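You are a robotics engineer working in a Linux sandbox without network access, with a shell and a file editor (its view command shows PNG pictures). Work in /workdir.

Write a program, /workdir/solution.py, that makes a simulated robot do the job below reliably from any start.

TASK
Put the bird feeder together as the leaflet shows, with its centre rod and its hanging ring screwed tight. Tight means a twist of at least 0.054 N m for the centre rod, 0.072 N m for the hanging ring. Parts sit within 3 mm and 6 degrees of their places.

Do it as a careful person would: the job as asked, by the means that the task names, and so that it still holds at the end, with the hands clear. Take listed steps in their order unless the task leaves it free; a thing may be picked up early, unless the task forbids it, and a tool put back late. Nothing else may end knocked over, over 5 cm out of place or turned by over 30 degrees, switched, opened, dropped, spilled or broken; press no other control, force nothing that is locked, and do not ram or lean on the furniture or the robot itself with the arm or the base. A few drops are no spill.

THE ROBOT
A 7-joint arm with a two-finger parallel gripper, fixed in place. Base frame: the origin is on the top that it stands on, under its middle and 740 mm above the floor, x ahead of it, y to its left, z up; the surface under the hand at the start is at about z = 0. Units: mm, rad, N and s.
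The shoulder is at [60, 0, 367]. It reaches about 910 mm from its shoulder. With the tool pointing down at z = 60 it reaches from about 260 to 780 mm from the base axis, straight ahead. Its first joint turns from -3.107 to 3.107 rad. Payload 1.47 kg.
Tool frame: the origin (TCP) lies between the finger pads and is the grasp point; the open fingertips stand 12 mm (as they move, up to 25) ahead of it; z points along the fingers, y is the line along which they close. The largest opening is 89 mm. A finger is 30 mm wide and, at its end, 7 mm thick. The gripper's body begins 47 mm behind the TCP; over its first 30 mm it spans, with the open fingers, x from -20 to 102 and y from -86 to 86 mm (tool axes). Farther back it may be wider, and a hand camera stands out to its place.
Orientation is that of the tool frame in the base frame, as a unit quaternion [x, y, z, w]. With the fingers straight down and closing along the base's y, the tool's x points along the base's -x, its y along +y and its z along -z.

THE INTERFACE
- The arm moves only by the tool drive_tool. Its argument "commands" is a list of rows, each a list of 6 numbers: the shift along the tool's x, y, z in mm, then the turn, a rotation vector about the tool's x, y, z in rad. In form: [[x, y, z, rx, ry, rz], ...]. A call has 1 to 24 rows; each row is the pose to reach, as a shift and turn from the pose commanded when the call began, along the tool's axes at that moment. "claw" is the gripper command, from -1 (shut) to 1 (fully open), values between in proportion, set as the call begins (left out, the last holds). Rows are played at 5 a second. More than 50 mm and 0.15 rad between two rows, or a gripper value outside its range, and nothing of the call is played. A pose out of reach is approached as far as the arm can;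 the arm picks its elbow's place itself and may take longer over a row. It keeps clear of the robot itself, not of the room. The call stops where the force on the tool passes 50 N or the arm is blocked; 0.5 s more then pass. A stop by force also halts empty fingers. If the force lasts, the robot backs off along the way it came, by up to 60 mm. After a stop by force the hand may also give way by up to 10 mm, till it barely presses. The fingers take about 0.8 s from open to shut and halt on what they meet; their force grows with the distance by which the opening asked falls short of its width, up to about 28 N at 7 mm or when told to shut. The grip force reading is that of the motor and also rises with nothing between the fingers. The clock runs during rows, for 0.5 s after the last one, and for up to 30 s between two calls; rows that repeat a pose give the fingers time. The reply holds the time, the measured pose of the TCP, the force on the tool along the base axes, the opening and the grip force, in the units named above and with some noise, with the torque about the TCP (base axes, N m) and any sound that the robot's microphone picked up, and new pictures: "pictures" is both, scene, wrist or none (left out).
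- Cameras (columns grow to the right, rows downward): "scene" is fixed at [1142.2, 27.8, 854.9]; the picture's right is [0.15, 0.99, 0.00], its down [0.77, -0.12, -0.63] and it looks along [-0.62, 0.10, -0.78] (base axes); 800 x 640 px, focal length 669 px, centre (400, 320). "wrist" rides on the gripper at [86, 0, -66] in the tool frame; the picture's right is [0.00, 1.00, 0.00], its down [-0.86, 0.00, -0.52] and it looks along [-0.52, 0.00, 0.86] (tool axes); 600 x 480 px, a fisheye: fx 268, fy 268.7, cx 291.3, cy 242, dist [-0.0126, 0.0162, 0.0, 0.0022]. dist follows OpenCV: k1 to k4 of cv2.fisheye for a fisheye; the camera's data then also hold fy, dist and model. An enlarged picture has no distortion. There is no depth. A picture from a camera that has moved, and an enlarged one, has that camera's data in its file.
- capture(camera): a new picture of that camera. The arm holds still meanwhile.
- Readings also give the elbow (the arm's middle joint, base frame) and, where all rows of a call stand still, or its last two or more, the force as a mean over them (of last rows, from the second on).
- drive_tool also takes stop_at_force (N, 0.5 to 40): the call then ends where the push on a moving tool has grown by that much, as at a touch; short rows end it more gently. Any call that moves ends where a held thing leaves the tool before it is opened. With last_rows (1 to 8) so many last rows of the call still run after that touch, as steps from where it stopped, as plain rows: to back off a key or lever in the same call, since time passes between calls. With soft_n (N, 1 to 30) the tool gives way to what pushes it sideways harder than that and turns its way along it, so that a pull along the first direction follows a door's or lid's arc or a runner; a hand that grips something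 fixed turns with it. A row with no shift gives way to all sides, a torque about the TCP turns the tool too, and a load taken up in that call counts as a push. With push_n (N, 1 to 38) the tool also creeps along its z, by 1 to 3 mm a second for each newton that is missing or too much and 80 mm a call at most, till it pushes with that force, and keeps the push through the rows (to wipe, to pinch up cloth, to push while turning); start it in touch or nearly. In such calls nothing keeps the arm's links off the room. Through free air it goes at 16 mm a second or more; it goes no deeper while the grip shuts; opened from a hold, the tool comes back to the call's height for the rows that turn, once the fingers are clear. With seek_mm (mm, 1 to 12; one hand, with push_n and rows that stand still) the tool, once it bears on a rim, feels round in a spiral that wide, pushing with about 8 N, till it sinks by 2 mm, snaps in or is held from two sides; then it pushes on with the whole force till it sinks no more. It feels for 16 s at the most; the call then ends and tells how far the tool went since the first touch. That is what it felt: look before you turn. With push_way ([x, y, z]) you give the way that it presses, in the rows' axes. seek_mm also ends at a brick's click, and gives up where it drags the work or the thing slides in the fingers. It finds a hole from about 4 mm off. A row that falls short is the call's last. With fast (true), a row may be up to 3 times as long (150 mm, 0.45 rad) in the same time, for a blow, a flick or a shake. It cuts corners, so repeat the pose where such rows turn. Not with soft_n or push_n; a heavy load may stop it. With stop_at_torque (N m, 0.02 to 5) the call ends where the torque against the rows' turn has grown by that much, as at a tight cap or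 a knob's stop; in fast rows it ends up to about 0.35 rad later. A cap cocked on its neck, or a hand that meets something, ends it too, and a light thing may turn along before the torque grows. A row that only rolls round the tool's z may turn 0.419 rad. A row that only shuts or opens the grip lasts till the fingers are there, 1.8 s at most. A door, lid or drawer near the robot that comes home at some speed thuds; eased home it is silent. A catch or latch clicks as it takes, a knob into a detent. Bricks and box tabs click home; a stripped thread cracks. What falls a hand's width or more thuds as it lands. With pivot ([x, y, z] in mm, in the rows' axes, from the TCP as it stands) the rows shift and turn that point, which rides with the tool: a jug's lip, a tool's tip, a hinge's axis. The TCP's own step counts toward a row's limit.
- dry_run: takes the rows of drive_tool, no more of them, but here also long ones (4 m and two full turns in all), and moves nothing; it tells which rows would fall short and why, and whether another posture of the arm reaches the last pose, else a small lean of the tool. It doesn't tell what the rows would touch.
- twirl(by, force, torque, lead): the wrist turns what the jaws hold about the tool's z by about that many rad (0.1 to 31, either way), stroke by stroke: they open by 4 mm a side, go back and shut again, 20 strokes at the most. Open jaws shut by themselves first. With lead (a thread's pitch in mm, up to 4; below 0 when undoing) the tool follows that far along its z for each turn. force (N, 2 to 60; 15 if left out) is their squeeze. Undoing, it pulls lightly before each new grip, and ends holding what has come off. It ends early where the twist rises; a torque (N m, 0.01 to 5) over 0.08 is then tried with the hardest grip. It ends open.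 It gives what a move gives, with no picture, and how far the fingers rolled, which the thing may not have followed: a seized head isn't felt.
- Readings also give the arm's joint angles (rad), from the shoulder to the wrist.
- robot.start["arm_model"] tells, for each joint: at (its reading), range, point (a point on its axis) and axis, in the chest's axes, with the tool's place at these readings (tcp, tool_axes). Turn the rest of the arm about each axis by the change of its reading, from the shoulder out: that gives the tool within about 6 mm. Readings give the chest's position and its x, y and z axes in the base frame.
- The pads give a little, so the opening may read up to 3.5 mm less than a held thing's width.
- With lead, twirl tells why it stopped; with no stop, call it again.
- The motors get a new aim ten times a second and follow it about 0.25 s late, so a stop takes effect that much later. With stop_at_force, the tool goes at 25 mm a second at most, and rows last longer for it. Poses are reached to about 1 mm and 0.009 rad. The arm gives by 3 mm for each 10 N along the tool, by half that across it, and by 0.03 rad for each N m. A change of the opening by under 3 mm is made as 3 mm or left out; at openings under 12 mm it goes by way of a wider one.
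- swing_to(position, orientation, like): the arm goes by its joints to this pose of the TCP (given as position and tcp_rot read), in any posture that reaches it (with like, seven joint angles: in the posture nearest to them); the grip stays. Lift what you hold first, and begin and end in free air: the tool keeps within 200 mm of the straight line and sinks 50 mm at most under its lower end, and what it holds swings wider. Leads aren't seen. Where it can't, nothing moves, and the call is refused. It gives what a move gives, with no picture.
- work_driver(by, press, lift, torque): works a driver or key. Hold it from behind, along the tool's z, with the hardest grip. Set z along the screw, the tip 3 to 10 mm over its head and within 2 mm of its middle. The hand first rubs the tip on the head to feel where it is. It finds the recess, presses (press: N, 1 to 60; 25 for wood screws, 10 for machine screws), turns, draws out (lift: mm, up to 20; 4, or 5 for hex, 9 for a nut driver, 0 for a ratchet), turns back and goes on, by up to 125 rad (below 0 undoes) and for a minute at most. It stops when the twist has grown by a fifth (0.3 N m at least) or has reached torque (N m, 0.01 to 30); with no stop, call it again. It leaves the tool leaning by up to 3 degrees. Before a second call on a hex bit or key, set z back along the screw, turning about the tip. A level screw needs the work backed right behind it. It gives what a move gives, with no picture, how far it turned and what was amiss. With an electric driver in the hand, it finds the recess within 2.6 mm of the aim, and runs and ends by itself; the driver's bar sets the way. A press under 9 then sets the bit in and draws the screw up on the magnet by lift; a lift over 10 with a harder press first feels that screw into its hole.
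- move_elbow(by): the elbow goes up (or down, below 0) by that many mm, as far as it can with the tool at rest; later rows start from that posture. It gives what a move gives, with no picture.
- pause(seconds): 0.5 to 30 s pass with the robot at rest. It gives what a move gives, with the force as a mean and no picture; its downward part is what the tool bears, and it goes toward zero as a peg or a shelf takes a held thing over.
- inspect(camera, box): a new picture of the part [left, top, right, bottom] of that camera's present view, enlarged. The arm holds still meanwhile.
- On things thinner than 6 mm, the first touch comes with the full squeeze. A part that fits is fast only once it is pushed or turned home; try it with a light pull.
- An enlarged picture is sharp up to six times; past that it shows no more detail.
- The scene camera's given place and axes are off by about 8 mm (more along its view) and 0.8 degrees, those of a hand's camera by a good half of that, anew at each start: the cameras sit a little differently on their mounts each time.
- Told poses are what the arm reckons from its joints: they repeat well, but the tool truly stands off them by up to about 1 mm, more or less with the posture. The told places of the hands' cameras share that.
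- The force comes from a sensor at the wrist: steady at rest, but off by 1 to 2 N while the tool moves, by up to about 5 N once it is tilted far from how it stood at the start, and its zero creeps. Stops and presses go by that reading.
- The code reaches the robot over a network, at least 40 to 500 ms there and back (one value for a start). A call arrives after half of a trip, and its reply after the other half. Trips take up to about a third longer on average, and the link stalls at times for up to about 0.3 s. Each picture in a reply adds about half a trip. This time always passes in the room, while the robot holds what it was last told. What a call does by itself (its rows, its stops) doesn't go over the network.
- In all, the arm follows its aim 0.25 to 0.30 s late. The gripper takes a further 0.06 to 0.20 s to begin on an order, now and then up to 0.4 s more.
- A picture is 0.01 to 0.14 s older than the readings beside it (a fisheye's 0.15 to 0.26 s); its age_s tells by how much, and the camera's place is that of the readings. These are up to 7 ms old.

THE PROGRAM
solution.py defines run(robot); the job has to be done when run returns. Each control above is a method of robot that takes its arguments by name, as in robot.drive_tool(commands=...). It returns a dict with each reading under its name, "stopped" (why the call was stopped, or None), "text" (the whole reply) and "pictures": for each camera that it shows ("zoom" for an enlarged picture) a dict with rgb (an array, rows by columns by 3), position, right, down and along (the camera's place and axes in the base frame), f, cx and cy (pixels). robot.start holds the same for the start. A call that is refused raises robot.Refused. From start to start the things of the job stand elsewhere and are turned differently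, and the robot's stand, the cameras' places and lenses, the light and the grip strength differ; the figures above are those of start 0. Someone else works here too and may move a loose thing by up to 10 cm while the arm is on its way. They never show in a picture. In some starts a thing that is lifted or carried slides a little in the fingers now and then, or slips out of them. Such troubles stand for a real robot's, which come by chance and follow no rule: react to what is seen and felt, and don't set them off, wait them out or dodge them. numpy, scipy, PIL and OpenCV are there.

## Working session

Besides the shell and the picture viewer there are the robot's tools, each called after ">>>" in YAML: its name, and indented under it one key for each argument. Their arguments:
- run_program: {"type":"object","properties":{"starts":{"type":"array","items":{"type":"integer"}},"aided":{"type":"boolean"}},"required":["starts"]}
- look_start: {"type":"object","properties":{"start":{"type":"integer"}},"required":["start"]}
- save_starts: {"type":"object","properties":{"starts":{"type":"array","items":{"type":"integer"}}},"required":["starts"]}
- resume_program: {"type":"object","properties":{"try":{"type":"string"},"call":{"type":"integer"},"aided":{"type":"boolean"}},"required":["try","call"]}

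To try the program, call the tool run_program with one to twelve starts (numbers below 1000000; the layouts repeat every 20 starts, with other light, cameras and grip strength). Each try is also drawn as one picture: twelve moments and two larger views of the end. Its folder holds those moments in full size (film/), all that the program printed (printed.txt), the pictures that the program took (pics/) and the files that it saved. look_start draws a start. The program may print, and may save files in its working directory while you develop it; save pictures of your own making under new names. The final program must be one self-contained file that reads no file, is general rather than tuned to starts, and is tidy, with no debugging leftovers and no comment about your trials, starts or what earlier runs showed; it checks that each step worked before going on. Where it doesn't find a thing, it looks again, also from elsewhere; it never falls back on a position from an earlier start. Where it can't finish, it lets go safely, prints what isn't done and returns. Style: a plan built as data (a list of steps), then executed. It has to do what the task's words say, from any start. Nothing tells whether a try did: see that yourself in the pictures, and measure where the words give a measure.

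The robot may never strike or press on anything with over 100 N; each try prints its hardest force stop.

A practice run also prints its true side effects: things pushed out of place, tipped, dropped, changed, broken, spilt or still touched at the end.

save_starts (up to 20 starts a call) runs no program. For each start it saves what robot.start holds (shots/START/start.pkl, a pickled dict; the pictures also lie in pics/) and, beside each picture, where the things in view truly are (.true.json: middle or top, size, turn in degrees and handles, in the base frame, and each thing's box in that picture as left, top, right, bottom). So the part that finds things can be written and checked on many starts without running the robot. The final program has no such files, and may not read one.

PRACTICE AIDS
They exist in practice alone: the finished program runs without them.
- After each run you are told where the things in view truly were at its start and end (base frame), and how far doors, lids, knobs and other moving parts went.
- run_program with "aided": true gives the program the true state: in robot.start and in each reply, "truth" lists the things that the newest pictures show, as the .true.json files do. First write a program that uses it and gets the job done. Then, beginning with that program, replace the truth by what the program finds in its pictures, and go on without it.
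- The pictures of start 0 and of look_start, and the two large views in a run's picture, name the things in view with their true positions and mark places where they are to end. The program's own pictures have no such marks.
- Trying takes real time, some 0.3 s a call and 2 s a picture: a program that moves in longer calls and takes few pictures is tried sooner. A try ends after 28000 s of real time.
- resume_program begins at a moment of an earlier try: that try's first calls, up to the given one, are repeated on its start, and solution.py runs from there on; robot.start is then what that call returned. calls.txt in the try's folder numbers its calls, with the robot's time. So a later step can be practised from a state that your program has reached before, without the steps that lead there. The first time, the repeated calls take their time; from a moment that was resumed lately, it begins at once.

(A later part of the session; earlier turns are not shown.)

```bash
cd /workdir; cat src/g_job.py src/z_run.py
```

```text
# ---------------------------------------------------------------- the job

ATTEMPTS = 24
TOUCH = 8.0
PITCH = 1.0

# While screwing, the hand aims this much too low: its push keeps the base from turning along.
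PRESS = 3.0

# Where a part that has landed on a rim is tried next.
POKES = [np.eye(4), spin(0.014), spin(-0.014),
         *(pose(way) for way in 0.9 * around(UP, 4)), *(pose(way) for way in 1.8 * around(UP, 8))]

# A thread is turned to an ample multiple of its least twist; if the fingers slip before, the lesser one will do.
AMPLE, ENOUGH = 1.75, 1.35


class Job:
    def __init__(self, robot):
        self.arm = Arm(robot)
        self.space = Space(self.arm)
        self.things = self.space.things
        self.sight = Sight(self.arm, self.space)
        self.planner = Planner(self.space)
        self.move, self.misses, self.passed, self.tight = None, 0, collections.Counter(), set()

    @property
    def grip(self):
        """The grip as the part now sits in the fingers."""
        return replace(self.move.grip, tool=inv(self.arm.held.pose))

    def withdraw(self):
        """Draws the hand, and what it holds, out from among the things."""
        arm = self.arm
        for _ in range(8):
            if self.space.hand_clear(arm.tool, arm.opening, 4) and norm(arm.force) < 10:
                return
            arm.line(raised(arm.tool, 25) if arm.held else backed(arm.tool, 25), 5, stop_at_force=15)

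    # Taking and letting go

    def hover(self, name, part, grip):
        """Goes to where the open fingers point at a part; part is its pose, turned to suit the grip."""
        self.things[name].pose = part
        if abs(self.arm.opening - grip.opening) > 3:
            self.arm.fingers(grip.opening)
        self.space.travel(backed(part @ grip.tool, HOVER))
        self.arm.rest()

    def reach(self, name, grip):
        arm, tool = self.arm, self.things[name].pose @ grip.tool
        arm.line(backed(tool, 40), rest=0)
        if not arm.line(tool, 4, stop_at_force=7) and apart(arm.tool, tool) > 2.5:
            self.back_off(grip, "the fingers met something on their way")

    def clamp(self, name, grip):
        self.arm.fingers(KINDS[kind_of(name)].shut)
        dbg("gap", self.arm.opening, self.arm.force)
        if not -min(3.8, 0.6 * grip.width) < self.arm.opening - grip.width < 2.5:
            self.back_off(grip, "the fingers did not close on the part")

    def back_off(self, grip, complaint=None):
        """Opens the fingers and draws them back; with a complaint, that grip is trusted less from now on."""
        arm, tool = self.arm, self.arm.tool
        if arm.opening < grip.opening - 3:
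            arm.fingers(grip.opening)
        arm.line(backed(tool, 25), 8, rest=0)
        arm.line(backed(tool, HOVER), rest=3)
        if complaint:
            self.planner.failed.append(tool)
            raise Trouble(complaint)

    def pass_over(self, name):
        """Takes a spare part in place of one without a grip. When all have had their turn, it is looked for anew."""
        things = self.things
        spares = [other for other in things if kind_of(other) == kind_of(name) and other not in self.sight.feeder]
        self.passed[name] += 1
        if self.passed[name] % len(spares):
            things.update(zip(spares, np.roll([things[other] for other in spares], 1)))
        else:
            self.sight.forget(name)

    def pick(self, step):
        """Takes the part, or else a spare one of its kind, and lifts it clear. If it slides far at that, it is put back."""
        arm, name, things = self.arm, step.name, self.things
        if lean(things[name].pose) > KINDS[kind_of(name)].wobble + 0.06:
            self.sight.study(name)
        self.move = move = self.planner.choose(step)
        if move is None:
            self.pass_over(name)
            raise Trouble("no grip is in reach")
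        dbg("plan", name, "final" if move.place.final else move.place.guide, "grip", KINDS[kind_of(name)].grips.index(move.grip), xyz(move.start @ move.grip.tool)[:4])
        self.hover(name, move.start, move.grip)
        self.sight.confirm(name)
        if apart(things[name].pose, move.start) > 5:
            return
        lift = self.planner.lift(name)
        self.reach(name, move.grip)
        self.clamp(name, move.grip)
        arm.hold(things[name].shape, things.pop(name).pose)
        arm.held.pose[1, 3] = inv(move.grip.tool)[1, 3]
        try:
            lifted = arm.line(shifted(arm.tool, lift), 5, stop_at_force=14)
        except Trouble:
            if arm.held:
                self.let_down()
            raise
        if not lifted:
            raise Trouble(f"the lift was stopped: {arm.stopped}")

    # Putting

    def aim(self, step):
        """Brings the part over its place and measures both; returns the pose that it is to end in."""
        arm = self.arm
        for _ in range(4):
            place, seat = self.move.place, self.move.seat
            goal = self.planner.frame(place) @ seat
            tool = goal @ inv(arm.held.pose)
            self.space.travel(raised(tool, place.entry + 20))
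            arm.rest()
            close = arm.look(np.r_[arm.load.vertices, raised(goal, place.entry)[:3, 3] + 30 * around(UP, 6)], 10)
            frame = self.planner.frame(place)
            if place.guide:
                frame = self.sight.follow(place.guide, [close, arm.look(self.sight.whole(place.guide).vertices, 10)])
            if frame is None:
                self.sight.relocate(place.guide)
                self.replan(step)
                continue
            views = [close, self.sight.side_view(place.guide, frame)]
            if not self.sight.measure_load(views, self.move.grip, doubted=self.misses > 1):
                arm.fingers(0)
                raise Trouble("the part does not show in the fingers")
            goal = frame @ seat
            if distance(goal @ inv(arm.held.pose), tool) < 8:
                return goal
            self.replan(step)
        raise Trouble("the part and its place do not keep still")

    def replan(self, step, direct=True):
        """Plans anew for the part as it now sits in the fingers."""
        move = self.planner.choose(step, self.grip, direct)
        dbg("replan", move and (move.place.final, move.place.guide))
        if move is None:
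            raise Trouble("no place is in reach with this grip")
        self.move = move

    def lower(self, goal, place, depth):
        """Lowers the part into its place.

        It feels for the seat by as much as depth. Where it lands on a rim, it is lifted off and tried a little aside.
        A touch higher than any rim shows that it hangs lower in the fingers than it seemed.
        """
        arm, height, pokes = self.arm, place.entry + 20, list(POKES)
        while pokes:
            tried = goal @ pokes.pop(0)
            tool = tried @ inv(arm.held.pose)
            arm.line(raised(tool, height), 6)
            arm.line(raised(tool, -depth), 1.5, rest=0, stop_at_force=TOUCH)
            before, height = height, (arm.load.pose - goal)[2, 3]
            dbg("lower", (arm.load.pose - goal)[:3, 3], arm.force)
            if height < -3:
                raise Trouble("nothing bears the part in its place")
            if height > place.entry + 3:
                arm.hold(arm.held.shape, raised(arm.load.pose, place.entry - height))
                height = place.entry
            if height < place.play:
                return
            if height < before - 7 and len(pokes) < len(POKES) - 1:
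                goal, pokes = tried, POKES[1:]
            height += 2.5
        raise Trouble("the part does not go in")

    def put(self, step):
        """Sets the part in its place, lets go and looks at it. After repeated misses it is set aside for a new grip."""
        arm, name = self.arm, step.name
        self.misses += 1
        if self.misses > 6:
            raise Trouble("the part was set down", self.set_down(name))
        if self.misses == 4:
            self.replan(step, direct=False)
        goal = self.aim(step)
        place, seat = self.move.place, self.move.seat
        self.lower(goal, place, 0 if place.drop or KINDS[kind_of(name)].shut else 8)
        if place.final and step.thread:
            seat = seat @ spin(-self.start_thread(name))
        self.things[name], arm.held, self.misses = arm.load, None, 0
        self.back_off(self.move.grip)
        if place.guide:
            self.sight.check(name, place.guide, raised(seat, -place.drop), place.entry + place.drop + 4)
        else:
            self.sight.study(name)

    def set_down(self, name):
        """Sets the part on a free spot just as it is held; returns where that was."""
        arm, bearing = self.arm, self.arm.joints.bearing
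        for spot in (place.seat[:3, 3] for place in self.planner.spots(name, 0, [0])):
            tool = spin(bearing(spot) - bearing(arm.tool[:3, 3])) @ arm.tool
            load = Body(arm.held.shape, tool @ arm.held.pose)
            tool = shifted(tool, spot + 15 * UP - (*load.centre[:2], load.vertices[:, 2].min()))
            angles = arm.joints.solve(tool)
            if angles is not None and self.space.free(tool, angles, self.move.grip.opening, 3):
                self.space.travel(raised(tool, 40))
                self.let_down()
                return spot
        raise Trouble("there is no room to set the part down")

    def let_down(self):
        """Lowers the part until something bears it, and lets go."""
        arm = self.arm
        arm.line(raised(arm.tool, -30 - arm.load.vertices[:, 2].min()), 2, stop_at_force=TOUCH)
        arm.held, self.misses = None, 0
        self.back_off(self.move.grip)

    # Screwing

    def start_thread(self, name):
        """Gives a part on its thread a first turn, as far as its grip allows; returns the angle."""
        arm, grip = self.arm, self.grip
        start = arm.aim @ arm.held.pose
        poses = [raised(start @ spin(-angle), -0.5 - PITCH * angle / (2 * np.pi)) for angle in np.arange(0, 1.5, 0.1)]
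        poses = poses[:1] + list(itertools.takewhile(lambda part: self.planner.at_ease(name, part, grip), poses[1:]))
        arm.path([part @ grip.tool for part in poses], stop_at_force=12)
        dbg("start thread", len(poses), arm.force, arm.moment, arm.stopped)
        return heading(inv(arm.load.pose) @ start)

    def stroke(self, step, position, zero):
        """Turns to the end of the wrist's way, and on by small steps if the part resists; tells whether it is tight."""
        arm, twists = self.arm, []
        arm.roll(max(np.pi / 2 - arm.joints.wrist_turn(arm.aim), 0), position, 0.3, stop_at_torque=0.08)
        dbg("stroke", arm.tool[:3, 3] - position, arm.force, round(arm.moment[2] - zero, 3), "STOP" if arm.stopped else "")
        if not arm.stopped and arm.moment[2] - zero < 0.6 * step.twist:
            return False
        for _ in range(8):
            arm.roll(0.1, position, 0.3)
            twists.append(arm.moment[2] - zero)
            if sum(twist > AMPLE * step.twist for twist in twists) == 2:
                break
        dbg("twists", np.array(twists) * 1000)
        return np.mean(sorted(twists)[-3:]) > ENOUGH * step.twist

    def on_axis(self, name):
        """A part's pose in the base's frame, set upright on the centre line."""
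        local = inv(self.things["base"].pose) @ self.things[name].pose
        return pose(local[2, 3] * UP, (0, 0, heading(local)))

    def screw(self, step):
        """Screws a part home that stands on its thread, half a turn to each grip."""
        arm, name, part, base = self.arm, step.name, self.things[step.name], self.things["base"]
        grip, wrist_turn = KINDS[kind_of(name)].grips[0], arm.joints.wrist_turn
        around_it = replace(grip, width=2 * norm(part.shape.vertices[:, :2], axis=1).max())
        self.hover(name, self.planner.cheapest(name, base.pose @ self.on_axis(name), grip, UP)[1], grip)
        self.sight.check(name, "base", self.on_axis(name), 6)
        part = self.things[name]
        part.pose = base.pose @ self.on_axis(name)
        self.reach(name, grip)
        for _ in range(2 * step.thread + 10):
            zero, start, position = arm.moment[2], wrist_turn(arm.aim), (part.pose @ grip.tool)[:3, 3]
            self.clamp(name, grip)
            tight = self.stroke(step, position - PRESS * UP, zero)
            angle = wrist_turn(arm.aim) - start
            sunk = min(PITCH * angle / (2 * np.pi), (part.pose - step.seat)[2, 3])
            part.pose = raised(part.pose @ spin(-angle), -sunk)
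            if tight:
                dbg("tight with", (part.pose - step.seat)[2, 3].round(2), "mm left")
                self.back_off(around_it)
                self.sight.check(name, "base", level(self.on_axis(name), step.seat[2, 3]), step.thread + 2)
                if (self.things[name].pose - step.seat)[2, 3] > 2.6:
                    raise Trouble("the part is tight but not down")
                return self.tight.add(name)
            arm.fingers(around_it.opening)
            arm.roll(-np.pi * (wrist_turn(arm.aim) > 0.9), position - sunk * UP, 0.39)
        self.back_off(around_it, "the part does not get tight")

    # The steps

    def is_home(self, step):
        """Whether the part stands in its seat, or on its thread."""
        miss = inv(self.things["base"].pose @ step.seat) @ self.things[step.name].pose
        if step.thread:
            return norm(miss[:2, 3]) < 6 and lean(miss) < 0.2 and miss[2, 3] < step.thread + 3
        return norm(miss[:3, 3]) < 2.6 and lean(miss) < 0.07

    def survey(self):
        for _ in range(3):
            try:
                return self.sight.survey()
            except Trouble as trouble:
                print(f"looking round: {trouble}")
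        raise Trouble("the things of the job were not found")

    def fit(self, step):
        """Does whatever the part needs next, until it is in its place."""
        name = step.name
        clue = self.things["rack" if kind_of(name) in HOLDERS else "tray"].centre
        for _ in range(ATTEMPTS):
            try:
                self.withdraw()
                if self.arm.held:
                    self.put(step)
                elif name not in self.things:
                    self.sight.find(step, clue)
                elif not self.is_home(step):
                    self.pick(step)
                elif step.thread and name not in self.tight:
                    self.screw(step)
                else:
                    seat = level(self.on_axis(name), step.seat[2, 3]) if step.thread else step.seat
                    self.things[name].pose = self.things["base"].pose @ seat
                    return self.sight.feeder.append(name)
            except Trouble as trouble:
                print(f"{name}: {trouble}")
                clue = clue if trouble.place is None else trouble.place
        raise Trouble(f"the {name} could not be fitted")

    def leave(self, name):
        """Sets down what is still in the fingers, on a free spot or else right below, and lifts the hand clear."""
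        arm = self.arm
        with contextlib.suppress(Trouble):
            self.withdraw()
            if arm.held:
                self.set_down(name)
        with contextlib.suppress(Trouble):
            if arm.held:
                self.let_down()
        arm.line(raised(arm.tool, max(300 - arm.tool[2, 3], 0)), 5, stop_at_force=15)


def run(robot):
    job = Job(robot)
    undone = [step.name for step in PLAN]
    try:
        job.survey()
        for step in PLAN:
            job.fit(step)
            undone.remove(step.name)
        undone = job.sight.review()
    except (Trouble, robot.Refused) as trouble:
        print(f"stopped: {trouble}")
        job.leave(undone[0] if undone else None)
    print(f"not done: {', '.join(undone)}" if undone else "the feeder is complete")
```

```bash
cd /workdir; cat src/b_shapes.py src/f_planner.py
```

```text
# ---------------------------------------------------------------- the things
# A part's frame lies in the middle of its foot, with z up as it stands in the feeder.

TRAY_FLOOR, TRAY_RIM = 4.0, 11.0
SOCKET, SOCKET_TOP, BASE_FLOOR = 40.0, 26.0, 8.0
LEDGE, LEDGE_TOP, PIN = 83.0, 22.0, 28.0
STUD_TOP, ROD_FOOT, ROD_TOP = 24.0, 14.0, 174.0
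WIDEST = 89.0
PLAY = 2.3


def base_shape():
    shape = Shape(floor=BASE_FLOOR)
    shape.block((-73, -73, 0), (73, 73, BASE_FLOOR), seen=False)
    for side in map(spin, QUARTERS):
        shape.block((72, -73, 0), (75, 73, 26), side, seen=False)
        shape.block((74, -38, 0), (91, 38, LEDGE_TOP), side)
        shape.block((SOCKET - 11.3, SOCKET - 11.3, BASE_FLOOR - 1), (SOCKET + 11.3, SOCKET + 11.3, SOCKET_TOP), side)
        shape.square((SOCKET - 9.3,) * 2, (SOCKET + 9.3,) * 2, SOCKET_TOP, side)
        for y in (-PIN, PIN):
            shape.circle(carry(side, (LEDGE, y, LEDGE_TOP)), 3.4)
    shape.round((0, 0, BASE_FLOOR), (0, 0, ROD_FOOT), 5, rims=(False, True))
    shape.round((0, 0, ROD_FOOT), (0, 0, STUD_TOP - 1), 3, rims=(False, False))
    shape.circle((0, 0, STUD_TOP), 2)
    return shape


def rod_shape():
    shape = Shape()
    shape.round((0, 0, 0), (0, 0, 147), 5)
    shape.round((0, 0, 149), (0, 0, 159), 3, rims=(True, False))
    shape.circle((0, 0, 160), 2.0)
    return shape


def funnel_shape(radius, brim, neck, shoulder, top):
    shape = Shape()
    shape.round((0, 0, 0), (0, 0, brim), radius, rims=(True, False))
    shape.round((0, 0, brim), (0, 0, shoulder), radius, neck)
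    shape.round((0, 0, shoulder), (0, 0, top), neck, rims=(False, True))
    shape.circle((0, 0, top), 5.6)
    return shape


def post_shape():
    shape = Shape(flat=True)
    shape.block((-4.2, -4.2, 0), (4.2, 4.2, 100), seen=False)
    for side in map(spin, QUARTERS):
        shape.block((2.2, 2.2, 0), (7.9, 7.9, 100), side, seen=False)
        path = carry(side, [(7.9, 2.2, 0), (7.9, 7.9, 0), (2.2, 7.9, 0)])
        shape.lines += [(point, point + 100 * UP) for point in path]
        shape.lines += [(path[k] + z * UP, path[k + 1] + z * UP) for k in (0, 1) for z in (0, 100)]
        for z in (0, 100):
            notch = carry(side, [(7.9, 2.2, z), (4.2, 2.2, z), (4.2, -2.2, z), (7.9, -2.2, z)])
            shape.lines += list(zip(notch, notch[1:]))
    return shape


def pane_shape():
    shape = Shape(clear=True)
    shape.block((-35.5, -1.5, 0), (35.5, 1.5, 80))
    return shape


def perch_shape():
    shape = Shape()
    shape.round((-43, 0, 36), (43, 0, 36), 6, rims=(False, False))
    for side in (-1, 1):
        shape.circle((side * 44, 0, 36), 5, (1, 0, 0))
        shape.round((side * PIN, 0, 0), (side * PIN, 0, 31), 3, rims=(True, False))
    return shape


def frame_shape():
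    shape = Shape()
    shape.block((-52.3, -52.3, 0), (52.3, 52.3, 11.5))
    shape.round((0, 0, 11.5), (0, 0, 23), 10.7, rims=(False, True))
    shape.circle((0, 0, 23), 5.6)
    for side in map(spin, QUARTERS):
        shape.square((5, 5), (32.6, 32.6), 11.5, side)
    return shape


def washer_shape():
    shape = Shape()
    shape.round((0, 0, 0), (0, 0, 7), 15.45)
    shape.circle((0, 0, 7), 6.3)
    return shape


def ring_shape():
    shape = Shape()
    shape.round((0, 0, 0), (0, 0, 13), 11.9)
    shape.round((0, 0, 13), (0, 0, 16), 11.9, 8.8, rims=(False, True))
    loop = (0, 0, 28) + 13.1 * around((0, 1, 0), 14)
    for a, b in zip(loop, np.roll(loop, 1, 0)):
        shape.round(a, b, 2.8, rims=(False, False))
    return shape


def tray_shape(low, high):
    shape = Shape(floor=TRAY_FLOOR)
    (x0, y0), (x1, y1) = low, high
    shape.block((x0, y0, 0), (x1, y1, TRAY_FLOOR), seen=False)
    for a, b in (((x0, y0), (x1, y0 + 4)), ((x0, y1 - 4), (x1, y1)), ((x0, y0), (x0 + 4, y1)), ((x1 - 4, y0), (x1, y1))):
        shape.block((*a, 0), (*b, TRAY_RIM), seen=False)
    for x in (x0, x1):
        shape.lines.append((np.array([x, y0 + 12, TRAY_RIM]), np.array([x, y1 - 12, TRAY_RIM])))
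    for y in (y0, y1):
        shape.lines.append((np.array([x0 + 12, y, TRAY_RIM]), np.array([x1 - 12, y, TRAY_RIM])))
    return shape


HOLDERS = {
    "rod": [pose((193.5, 0, TRAY_FLOOR))],
    "post": [pose((48 * k, 0, TRAY_FLOOR)) for k in range(4)],
    "pane": [pose((167.6, 73.6 + 47 * k, TRAY_FLOOR)) for k in range(4)],
    "perch": [pose((29.9, 73.6 + 47 * k, TRAY_FLOOR)) for k in range(4)],
}
HOLDER_DEPTH = {"rod": 25.0, "post": 12.0, "pane": 14.0, "perch": 14.0}


def rack_shape():
    """The tray with the holders; its frame lies in the first post's holder."""
    shape = tray_shape((-31.2, -49.7), (225.8, 246))
    for kind, half in (("post", (11, 11)), ("pane", (39, 5)), ("perch", (37.9, 7.8))):
        for holder in HOLDERS[kind]:
            shape.block((-half[0], -half[1], -1), (*half, HOLDER_DEPTH[kind]), holder)
    foot = HOLDERS["rod"][0][:3, 3]
    shape.round(foot, foot + HOLDER_DEPTH["rod"] * UP, 8.7)
    return shape


def leaflet_shape():
    """The standing leaflet; its frame lies in the middle of its lower edge."""
    shape = Shape()
    foot, top, back = (np.array([[-208.0, y, z], [208.0, y, z]]) for y, z in ((0, 0), (140, 267), (200, 0)))
    shape.lump(np.r_[foot, top, top + (0, 4, 0), back])
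    shape.lines += [(foot[0], foot[1]), (foot[0], top[0]), (foot[1], top[1]), (top[0], top[1])]
    sheet = pose((0, -1, 0), (np.arctan2(267, 140), 0, 0))
    shape.square((-186, 196), (-110, 240), 0, sheet)
    shape.square((122, 19), (182, 79), 0, sheet)
    return shape


def stand_shape():
    """The robot's own stand and column, in the base frame."""
    shape = Shape()
    shape.block((-155, -131, 68), (137.5, 217, 101.5), seen=False)
    shape.round((0, 0, 0), (0, 0, 68), 113, rims=(False, False))
    shape.round((60, 0, 102), (60, 0, 420), 60, rims=(False, False))
    return shape


def mast_shape():
    shape = Shape()
    shape.round((-108, 172, 102), (-108, 172, 1000), 30)
    return shape


def room_shape():
    """The room behind the table, where furniture may stand; in the rack's frame."""
    shape = Shape()
    shape.block((-1000, 670, 0), (-80, 1200, 1000), seen=False)
    return shape


def fingertip(opening):
    """How far the fingertips stand ahead of the TCP: they swing on links."""
    return np.sqrt(55.0 ** 2 - (opening / 2 - 9) ** 2) - 30.0


@functools.lru_cache(None)
def hand_shape(opening, camera=True):
    shape = Shape()
    tip, inner = fingertip(opening), opening / 2
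    for side in (spin(0), spin(np.pi)):
        rim = [(x * sign, z) for sign in (-1, 1) for x, z in ((15.5, tip - 39), (15.5, tip - 3), (12.5, tip))]
        shape.lump(carry(side, [(x, y, z) for x, z in rim for y in (inner, inner + 7)]))
        shape.block((-8.5, inner + 6, tip - 42), (8.5, inner + 13.5, tip - 8), side, seen=False)
        links = [(inner + 6, tip - 40), (inner + 20, tip - 40), (min(inner + 52, 87), tip - 62),
                 (min(inner + 52, 87), tip - 82), (45, -85), (12, -46)]
        shape.lump(carry(side, [(x, y, z) for y, z in links for x in (-14, 14)]))
    shape.lump(np.r_[corners((-25, -51, -47), (25, 51, -46)), corners((-37, -51, -150), (37, 51, -149))])
    shape.block((-57, -16, -120), (-30, 16, -78), seen=False)
    if camera:
        shape.lump([(x, y, z) for x, z in ((30, -128), (30, -110), (85, -95), (80, -86)) for y in (-6, 6)])
        shape.lump([(x, y, z) for x, z in ((73, -76), (95, -64), (108, -86), (86, -99)) for y in (-14, 14)])
    return shape


SHAPES = {
    "base": base_shape(), "rod": rod_shape(), "cone": funnel_shape(27, 2.5, 9.5, 20.5, 34), "post": post_shape(),
    "pane": pane_shape(), "perch": perch_shape(), "frame": frame_shape(), "roof": funnel_shape(77.8, 2, 12.8, 22, 40),
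    "washer": washer_shape(), "ring": ring_shape(), "rack": rack_shape(), "tray": tray_shape((-128.5, -148.5), (128.5, 148.5)),
    "leaflet": leaflet_shape(), "stand": stand_shape(), "mast": mast_shape(), "room": room_shape(),
}


# Red and blue against green, and the brightness, as logarithms counted from the table's: usual values and spread.
COLOURS = {
    "frame": ((-0.32, -0.33, -0.45), (0.13, 0.13, 0.5)),
    "cone": ((0.26, -1.0, -0.1), (0.1, 0.3, 0.6)), "ring": ((0.34, -0.95, -0.45), (0.12, 0.35, 0.6)),
    "post": ((0.43, -0.39, -0.55), (0.09, 0.1, 0.45)), "roof": ((0.67, -0.63, -0.5), (0.15, 0.16, 0.7)),
    "perch": ((0.26, -0.37, -0.1), (0.06, 0.08, 0.4)), "washer": ((0.07, -0.02, -1.05), (0.1, 0.13, 0.3)),
    "rod": ((0.08, -0.12, -0.3), (0.13, 0.18, 0.5)), "pane": ((0, -0.04, -0.05), (0.06, 0.09, 0.35)),
}


# ---------------------------------------------------------------- grips and the plan

@dataclass(eq=False)
class Grip:
    """The tool's pose and the point between the pads, in the part's frame; and the part's width there."""
    tool: np.ndarray
    point: tuple
    width: float
    cost: float = 0.0

    @property
    def opening(self):
        return min(self.width + 10, WIDEST)


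def grips(point, width, yaws=(0,), pitches=(0,), rolls=(0,), pad=(0, 6), aside=0.0, cost=0.0):
    """Grips that put a point of the part on a point of the pads; angles in degrees.

    pad tells how far that point lies toward the pads' low corner, and behind their tips.
    aside moves the grip toward the side that the hand leans to.
    """
    made = []
    for yaw, pitch, roll in itertools.product(yaws, pitches, rolls):
        axes = pointing_down(*rad([yaw, pitch, roll]))
        place = np.array(point) - axes @ (-pad[0] * np.sign(pitch), 0, fingertip(width) - pad[1])
        tool = pose(place - aside * unit(axes[:, 2] * (1, 1, 0)), axes)
        made.append(Grip(tool, point, width, cost + (abs(pitch) + abs(roll)) / 30 + 0.1 * (pitch < 0)))
    return made


def either(*angles):
    return [sign * angle for angle in angles for sign in (1, -1)]


@dataclass
class Kind:
    """How a kind of part is handled: the turns that leave it the same, its tilts at rest, its grips.

    The first grip of a part that is screwed lies along its axis. A part that is the same
    upside down has its length given. On a soft part the fingers close only as far as shut.
    In a loose holder, a part can lean to either side by wobble.
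    """
    turns: list
    tilts: tuple
    grips: list
    length: float = 0.0
    shut: float = 0.0
    wobble: float = 0.0

    def symmetries(self):
        ends = [np.eye(4), upended(self.length)] if self.length else [np.eye(4)]
        return [end @ spin(angle) for end in ends for angle in self.turns]


ANY_TURN = list(np.arange(24) * np.pi / 12)
LEANING = either(15, 25, 33, 40, 48)
KINDS = {
    "rod": Kind(ANY_TURN, (0, 90), [
        *grips((0, 0, 135), 10, pad=(0, 12)),
        *grips((0, 0, 132), 10, pitches=LEANING, pad=(0, 11)),
        *grips((0, 0, 105), 10, pitches=either(45, 60), pad=(-11, 4)),
        *grips((0, 0, 80), 10, pitches=either(90), pad=(0, 3.5))]),
    "cone": Kind(ANY_TURN, (0, 119), [
        *grips((0, 0, 28), 19, pitches=(0, *either(15, 28, 38, 44, 52, 58)), pad=(7.5, 4)),
        *grips((0, 0, 1.5), 54, pitches=(-60, *either(90, 119)), pad=(0, 6), cost=2)]),
    "post": Kind(QUARTERS, (0, 90), [
        *grips((0, 0, 90), 15.8, pad=(0, 10)),
        *grips((0, 0, 88), 15.8, pitches=LEANING, pad=(6, 8)),
        *grips((0, 0, 72), 15.8, pitches=either(40, 50, 60), pad=(-11, 6)),
        *grips((0, 0, 50), 15.8, pitches=either(90), pad=(0, 5))], length=100),
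    "pane": Kind([0, np.pi], (0, 90), [
        *grips((0, 0, 72), 3, pitches=either(33, 40, 48), pad=(4, 7)),
        *grips((0, 0, 73), 3, pitches=either(20, 26, 33), pad=(4, 7), aside=10, cost=0.5),
        *grips((0, 0, 74), 3, pitches=either(15), pad=(4, 6), aside=14, cost=1.2),
        *grips((0, 0, 58), 71, yaws=(90,), pitches=either(45, 55), pad=(-13.7, 1.8)),
        *grips((0, 0, 40), 71, yaws=(90,), pitches=either(90), pad=(0, 0.6)),
        *grips((0, 0, 40), 71, yaws=(90,), pitches=either(65, 77), pad=(-12.5, 0.75), cost=1),
        *grips((0, 0, 40), 80, rolls=either(90), pitches=(0, *either(15, 25, 35)), pad=(12.5, 0.75), cost=0.5)], length=80, wobble=0.089),
    "perch": Kind([0, np.pi], (0, 85), [
        *grips((0, 0, 36), 12, pitches=(0, *either(15, 30)), rolls=(0, *either(14, 20, 26)), pad=(6, 8)),
        *grips((PIN, 0, 21.5), 6, yaws=either(90), pitches=either(45), pad=(-12.2, 3.3)),
        *grips((0, 0, 36), 12, rolls=either(75, 85, 95, 105), pad=(0, 4.5)),
        *grips((PIN, 0, 13), 6, yaws=either(90), pitches=either(85, 95, 105), pad=(0, 2.5), cost=0.5)]),
    "frame": Kind(QUARTERS, (0,), grips((0, 0, 18), 21.4, yaws=range(0, 90, 15), pitches=(0, *LEANING), pad=(10.5, 4.2))),
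    "roof": Kind(ANY_TURN, (0,), grips((0, 0, 31), 25.6, pitches=(0, *LEANING), pad=(8, 5))),
    "washer": Kind(ANY_TURN, (0,), grips((0, 0, 5), 30.9, pitches=(0, *LEANING), pad=(9.5, 2.6)), length=7, shut=28),
    "ring": Kind([0, np.pi], (0, 108), [
        *grips((0, 0, 30), 5.6, pad=(0, 11)),
        *grips((0, 0, 31), 5.6, pitches=LEANING, pad=(4, 8)),
        *grips((0, 0, 8), 23.8, yaws=either(0, 15), pitches=(0, *LEANING), pad=(10, 4), cost=1),
        *grips((0, 0, 28), 31.8, yaws=(90,), pitches=(0, *LEANING), pad=(4, 6), cost=1),
        *grips((0, 0, 7), 23.8, yaws=(73, 90, 107), pitches=either(60), pad=(-10, 4)),
        *grips((0, 0, 6), 23.8, yaws=(73, 90, 107), pitches=either(90, 108, 125), pad=(-6, 6))]),
}


@dataclass(eq=False)
class Step:
    """A part goes to its seat in the base's frame, down through a mouth at that height.

    From as high as play over its seat, it slides home by itself. The last mm of the way,
    as many as thread says, are screwed; twist is the least that counts as tight.
    """
    name: str
    seat: np.ndarray
    mouth: float
    play: float = PLAY
    thread: float = 0.0
    twist: float = 0.0


def on_each_side(kind, seat, mouth, play):
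    return [Step(f"{kind} {k}", spin(QUARTERS[side]) @ seat, mouth, play) for k, side in enumerate((0, 2, 1, 3), 1)]


PLAN = [
    Step("rod 1", pose((0, 0, ROD_FOOT)), STUD_TOP, thread=4, twist=0.054),
    Step("cone", pose((0, 0, BASE_FLOOR)), ROD_TOP, play=14),
    *on_each_side("post", pose((SOCKET, SOCKET, BASE_FLOOR)), SOCKET_TOP, play=6),
    *on_each_side("pane", pose((0, SOCKET, SOCKET_TOP)), BASE_FLOOR + 100, play=14),
    *on_each_side("perch", pose((0, LEDGE, 8)), LEDGE_TOP, play=5),
    Step("frame", pose((0, 0, 101)), ROD_TOP, play=3),
    Step("roof", pose((0, 0, 116)), ROD_TOP, play=8),
    Step("washer", pose((0, 0, 156)), ROD_TOP, play=5),
    Step("ring", pose((0, 0, 163)), ROD_TOP, thread=7, twist=0.072),
]

# ---------------------------------------------------------------- choosing grips and places

HOVER = 62.0
WRIST_LIMIT, FOREARM_LIMIT = 2.6, 2.3


@dataclass(eq=False)
class Place:
    """Where a part is let go: a pose in the frame of its guide, if any, entered from a height above it.

    It may stop short of that by play. drop tells how far it is meant to slide on down by itself.
    """
    guide: str
    seat: np.ndarray
    entry: float
    play: float = PLAY
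    final: bool = False
    drop: float = 0.0

    def short(self, drop):
        return Place(self.guide, raised(self.seat, drop), max(self.entry - drop, 0), drop=drop)


@dataclass
class Move:
    """A way to move a part: its grip, its pose at the start, and its pose at the place in the guide's frame."""
    grip: Grip
    start: np.ndarray
    place: Place
    seat: np.ndarray


class Planner:
    """Chooses grips that are in reach and clear of everything, both where a part is and where it goes."""

    def __init__(self, space):
        self.space, self.joints, self.things = space, space.joints, space.things
        self.failed = []

    def frame(self, place):
        return self.things[place.guide].pose if place.guide else np.eye(4)

    def effort(self, name, part, grip, lift):
        """The cost of having the hand on a part at a pose, of shifting it by lift, and of leaving it."""
        tool, wide = part @ grip.tool, grip.opening
        if tool[2, 2] > -0.45 or abs(self.joints.wrist_turn(tool)) > WRIST_LIMIT:
            return np.inf
        checks = [(tool, wide, 0.7), (shifted(tool, lift), grip.width, 3), (backed(tool, HOVER), wide, 5), (tool, grip.width, 0.7)]
        checks += [(shifted(tool, length * unit(lift)), grip.width, 2) for length in np.arange(12, norm(lift), 20)]
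        checks += [(backed(tool, d), wide, 2) for d in (15, 35)]
        if not all(self.space.clear(Body(hand_shape(round(opening)), at), margin, [name]) for at, opening, margin in checks):
            return np.inf
        postures = [self.joints.solve(at) for at, _, _ in checks[:3]]
        if any(angles is None or abs(angles[4]) > FOREARM_LIMIT for angles in postures) or np.ptp(postures, axis=0).max() > 0.9:
            return np.inf
        if not all(self.space.links_clear(angles, 5) for angles in postures):
            return np.inf
        hand = Body(hand_shape(round(wide)), tool)
        room = min(gap_between(hand, other, 6) for other in self.space.others(name, *GUIDES))
        distrust = sum(distance(tool, other) < 20 for other in self.failed)
        return 3 * max(map(self.joints.strain, postures)) + 0.15 * (6 - room) + 2 * distrust

    def at_ease(self, name, part, grip):
        """Whether the hand can follow a part to a pose; through a straight wrist, the arm would swing round."""
        return self.effort(name, part, grip, UP) < 4 and abs(self.joints.solve(part @ grip.tool)[5]) > 0.16

    def cheapest(self, name, part, grip, lift):
        """The best of the turns that leave the part the same: its cost, and the part's pose so turned."""
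        options = [part @ symmetry for symmetry in KINDS[kind_of(name)].symmetries]
        costs = [0.1 * self.joints.wrist_turn(option @ grip.tool) ** 2 for option in options]
        best = np.inf, part
        for k in np.argsort(costs):
            if costs[k] < best[0] - 0.05:
                best = min(best, (costs[k] + self.effort(name, options[k], grip, lift), options[k]), key=score)
        return best

    def lift(self, name):
        """The shift that frees a part from what it stands in: upward, or outward from under the robot's stand."""
        body = self.things[name]
        way = body.pose[:3, 2] if lean(body.pose) < KINDS[kind_of(name)].wobble + 0.03 else UP
        if gap_between(Body(body.shape, raised(body.pose, 50)), self.things["stand"], 8) < 8:
            way = unit(body.centre * (1, 1, 0)) + 0.3 * UP
        lifts = [length * way for length in range(15, 190, 10)]
        return next((lift for lift in lifts if self.space.clear(Body(body.shape, shifted(body.pose, lift)), 7, [name])), lifts[1])

    def spots(self, name, tilt, yaws):
        """Free places where a part can rest at a tilt, those with room around them and easy to reach first.

        The table is taken to end with the trays, the leaflet and the robot.
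        """
        corners = np.vstack([(0, 0, 0), *(self.things[guide].vertices for guide in ("rack", "tray", "leaflet"))])
        sides = ConvexHull(corners[:, :2]).equations
        points = carry(self.things["base"].pose, plane_grid((450, 450), 18).reshape(-1, 3))
        points = points[(points[:, :2] @ sides[:, :2].T + sides[:, 2]).max(1) < -30]
        room = np.min([body.distance(points + 7 * UP) for body in self.space.others(name, "rack", "tray")], 0)
        costs = abs(norm((points - self.joints.points[0])[:, :2], axis=1) - 450) + 3 * np.maximum(75 - room, 0)
        spots = []
        for point in points[room > 25][np.argsort(costs[room > 25])]:
            for yaw in yaws:
                body = resting(kind_of(name), tilt, yaw, point + self.space.floor_at(point) * UP)
                if (not any(other == yaw and apart(body.pose, spot.seat) < 60 for other, spot in spots)
                        and self.space.clear(Body(body.shape, raised(body.pose, 7)), 6.5, [name])
                        and self.space.clear(Body(body.shape, raised(body.pose, 11)), 14, [name, "rack", "tray"])):
                    spots.append((yaw, Place(None, body.pose, 2)))
        return [spot for _, spot in spots]

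    def places(self, step, tier):
        """Where a part may go: first its seat, then places to stand it for a new grip, then places to lay it."""
        name, kind = step.name, kind_of(step.name)
        entry, tilts = step.mouth - step.seat[2, 3], rad(KINDS[kind].tilts)
        if tier == 0:
            return [Place("base", raised(step.seat, step.thread), entry - step.thread, step.play, final=True)]
        if tier == 2:
            spots = [spot for tilt in tilts[1:] for spot in self.spots(name, tilt, np.arange(8) * np.pi / 4)]
            return spots + [spot.short(5) for spot in spots]
        if kind not in HOLDERS:
            spots = self.spots(name, 0, np.arange(0, KINDS[kind].turns[1], np.pi / 4))
            return spots + [spot.short(drop) for drop in (18, 44) for spot in spots]
        holders = [Place("rack", holder, HOLDER_DEPTH[kind]) for holder in HOLDERS[kind]]
        holders += [Place("base", later.seat, entry, step.play) for later in PLAN[PLAN.index(step) + 1:] if kind_of(later.name) == kind]
        holders = [place for place in holders if self.space.vacant(kind, self.frame(place) @ place.seat, name)]
        return [place.short(8) for place in self.places(step, 0) + holders] if kind == "perch" else holders

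    def choose(self, step, in_hand=None, direct=True):
        """The first move of the shortest chain that takes a part to its seat, or None.

        in_hand is the grip if the part is held already. Unless direct, the seat is not the first stop.
        """
        name, grips = step.name, sorted(KINDS[kind_of(step.name)].grips, key=lambda grip: grip.cost)
        places, lift = functools.cache(functools.partial(self.places, step)), None if in_hand else self.lift(name)

        @functools.cache
        def hold(place, grip, taking=True):
            if place:
                part = raised(self.frame(place) @ place.seat, -taking * place.drop)
                return self.cheapest(name, part, grip, (place.entry + taking * place.drop + 20) * UP)
            return (0, None) if in_hand else self.cheapest(name, self.things[name].pose, grip, lift)

        def link(origin, place, usable):
            best = np.inf, None
            for grip in usable:
                if grip.cost < best[0] and grip.cost + hold(origin, grip)[0] < best[0]:
                    (taking, start), (leaving, seat) = hold(origin, grip), hold(place, grip, False)
                    if grip.cost + taking + leaving < best[0]:
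                        best = grip.cost + taking + leaving, Move(grip, start, place, inv(self.frame(place)) @ seat)
            return best[1]

        def onward(origin, tiers, usable):
            for tier in tiers:
                for place in places(tier):
                    move = link(origin, place, usable)
                    if move and (tier == 0 or onward(place, range(tier), grips)):
                        return move
            return None

        return onward(None, range(0 if direct else 1, 3), [in_hand] if in_hand else grips)
```

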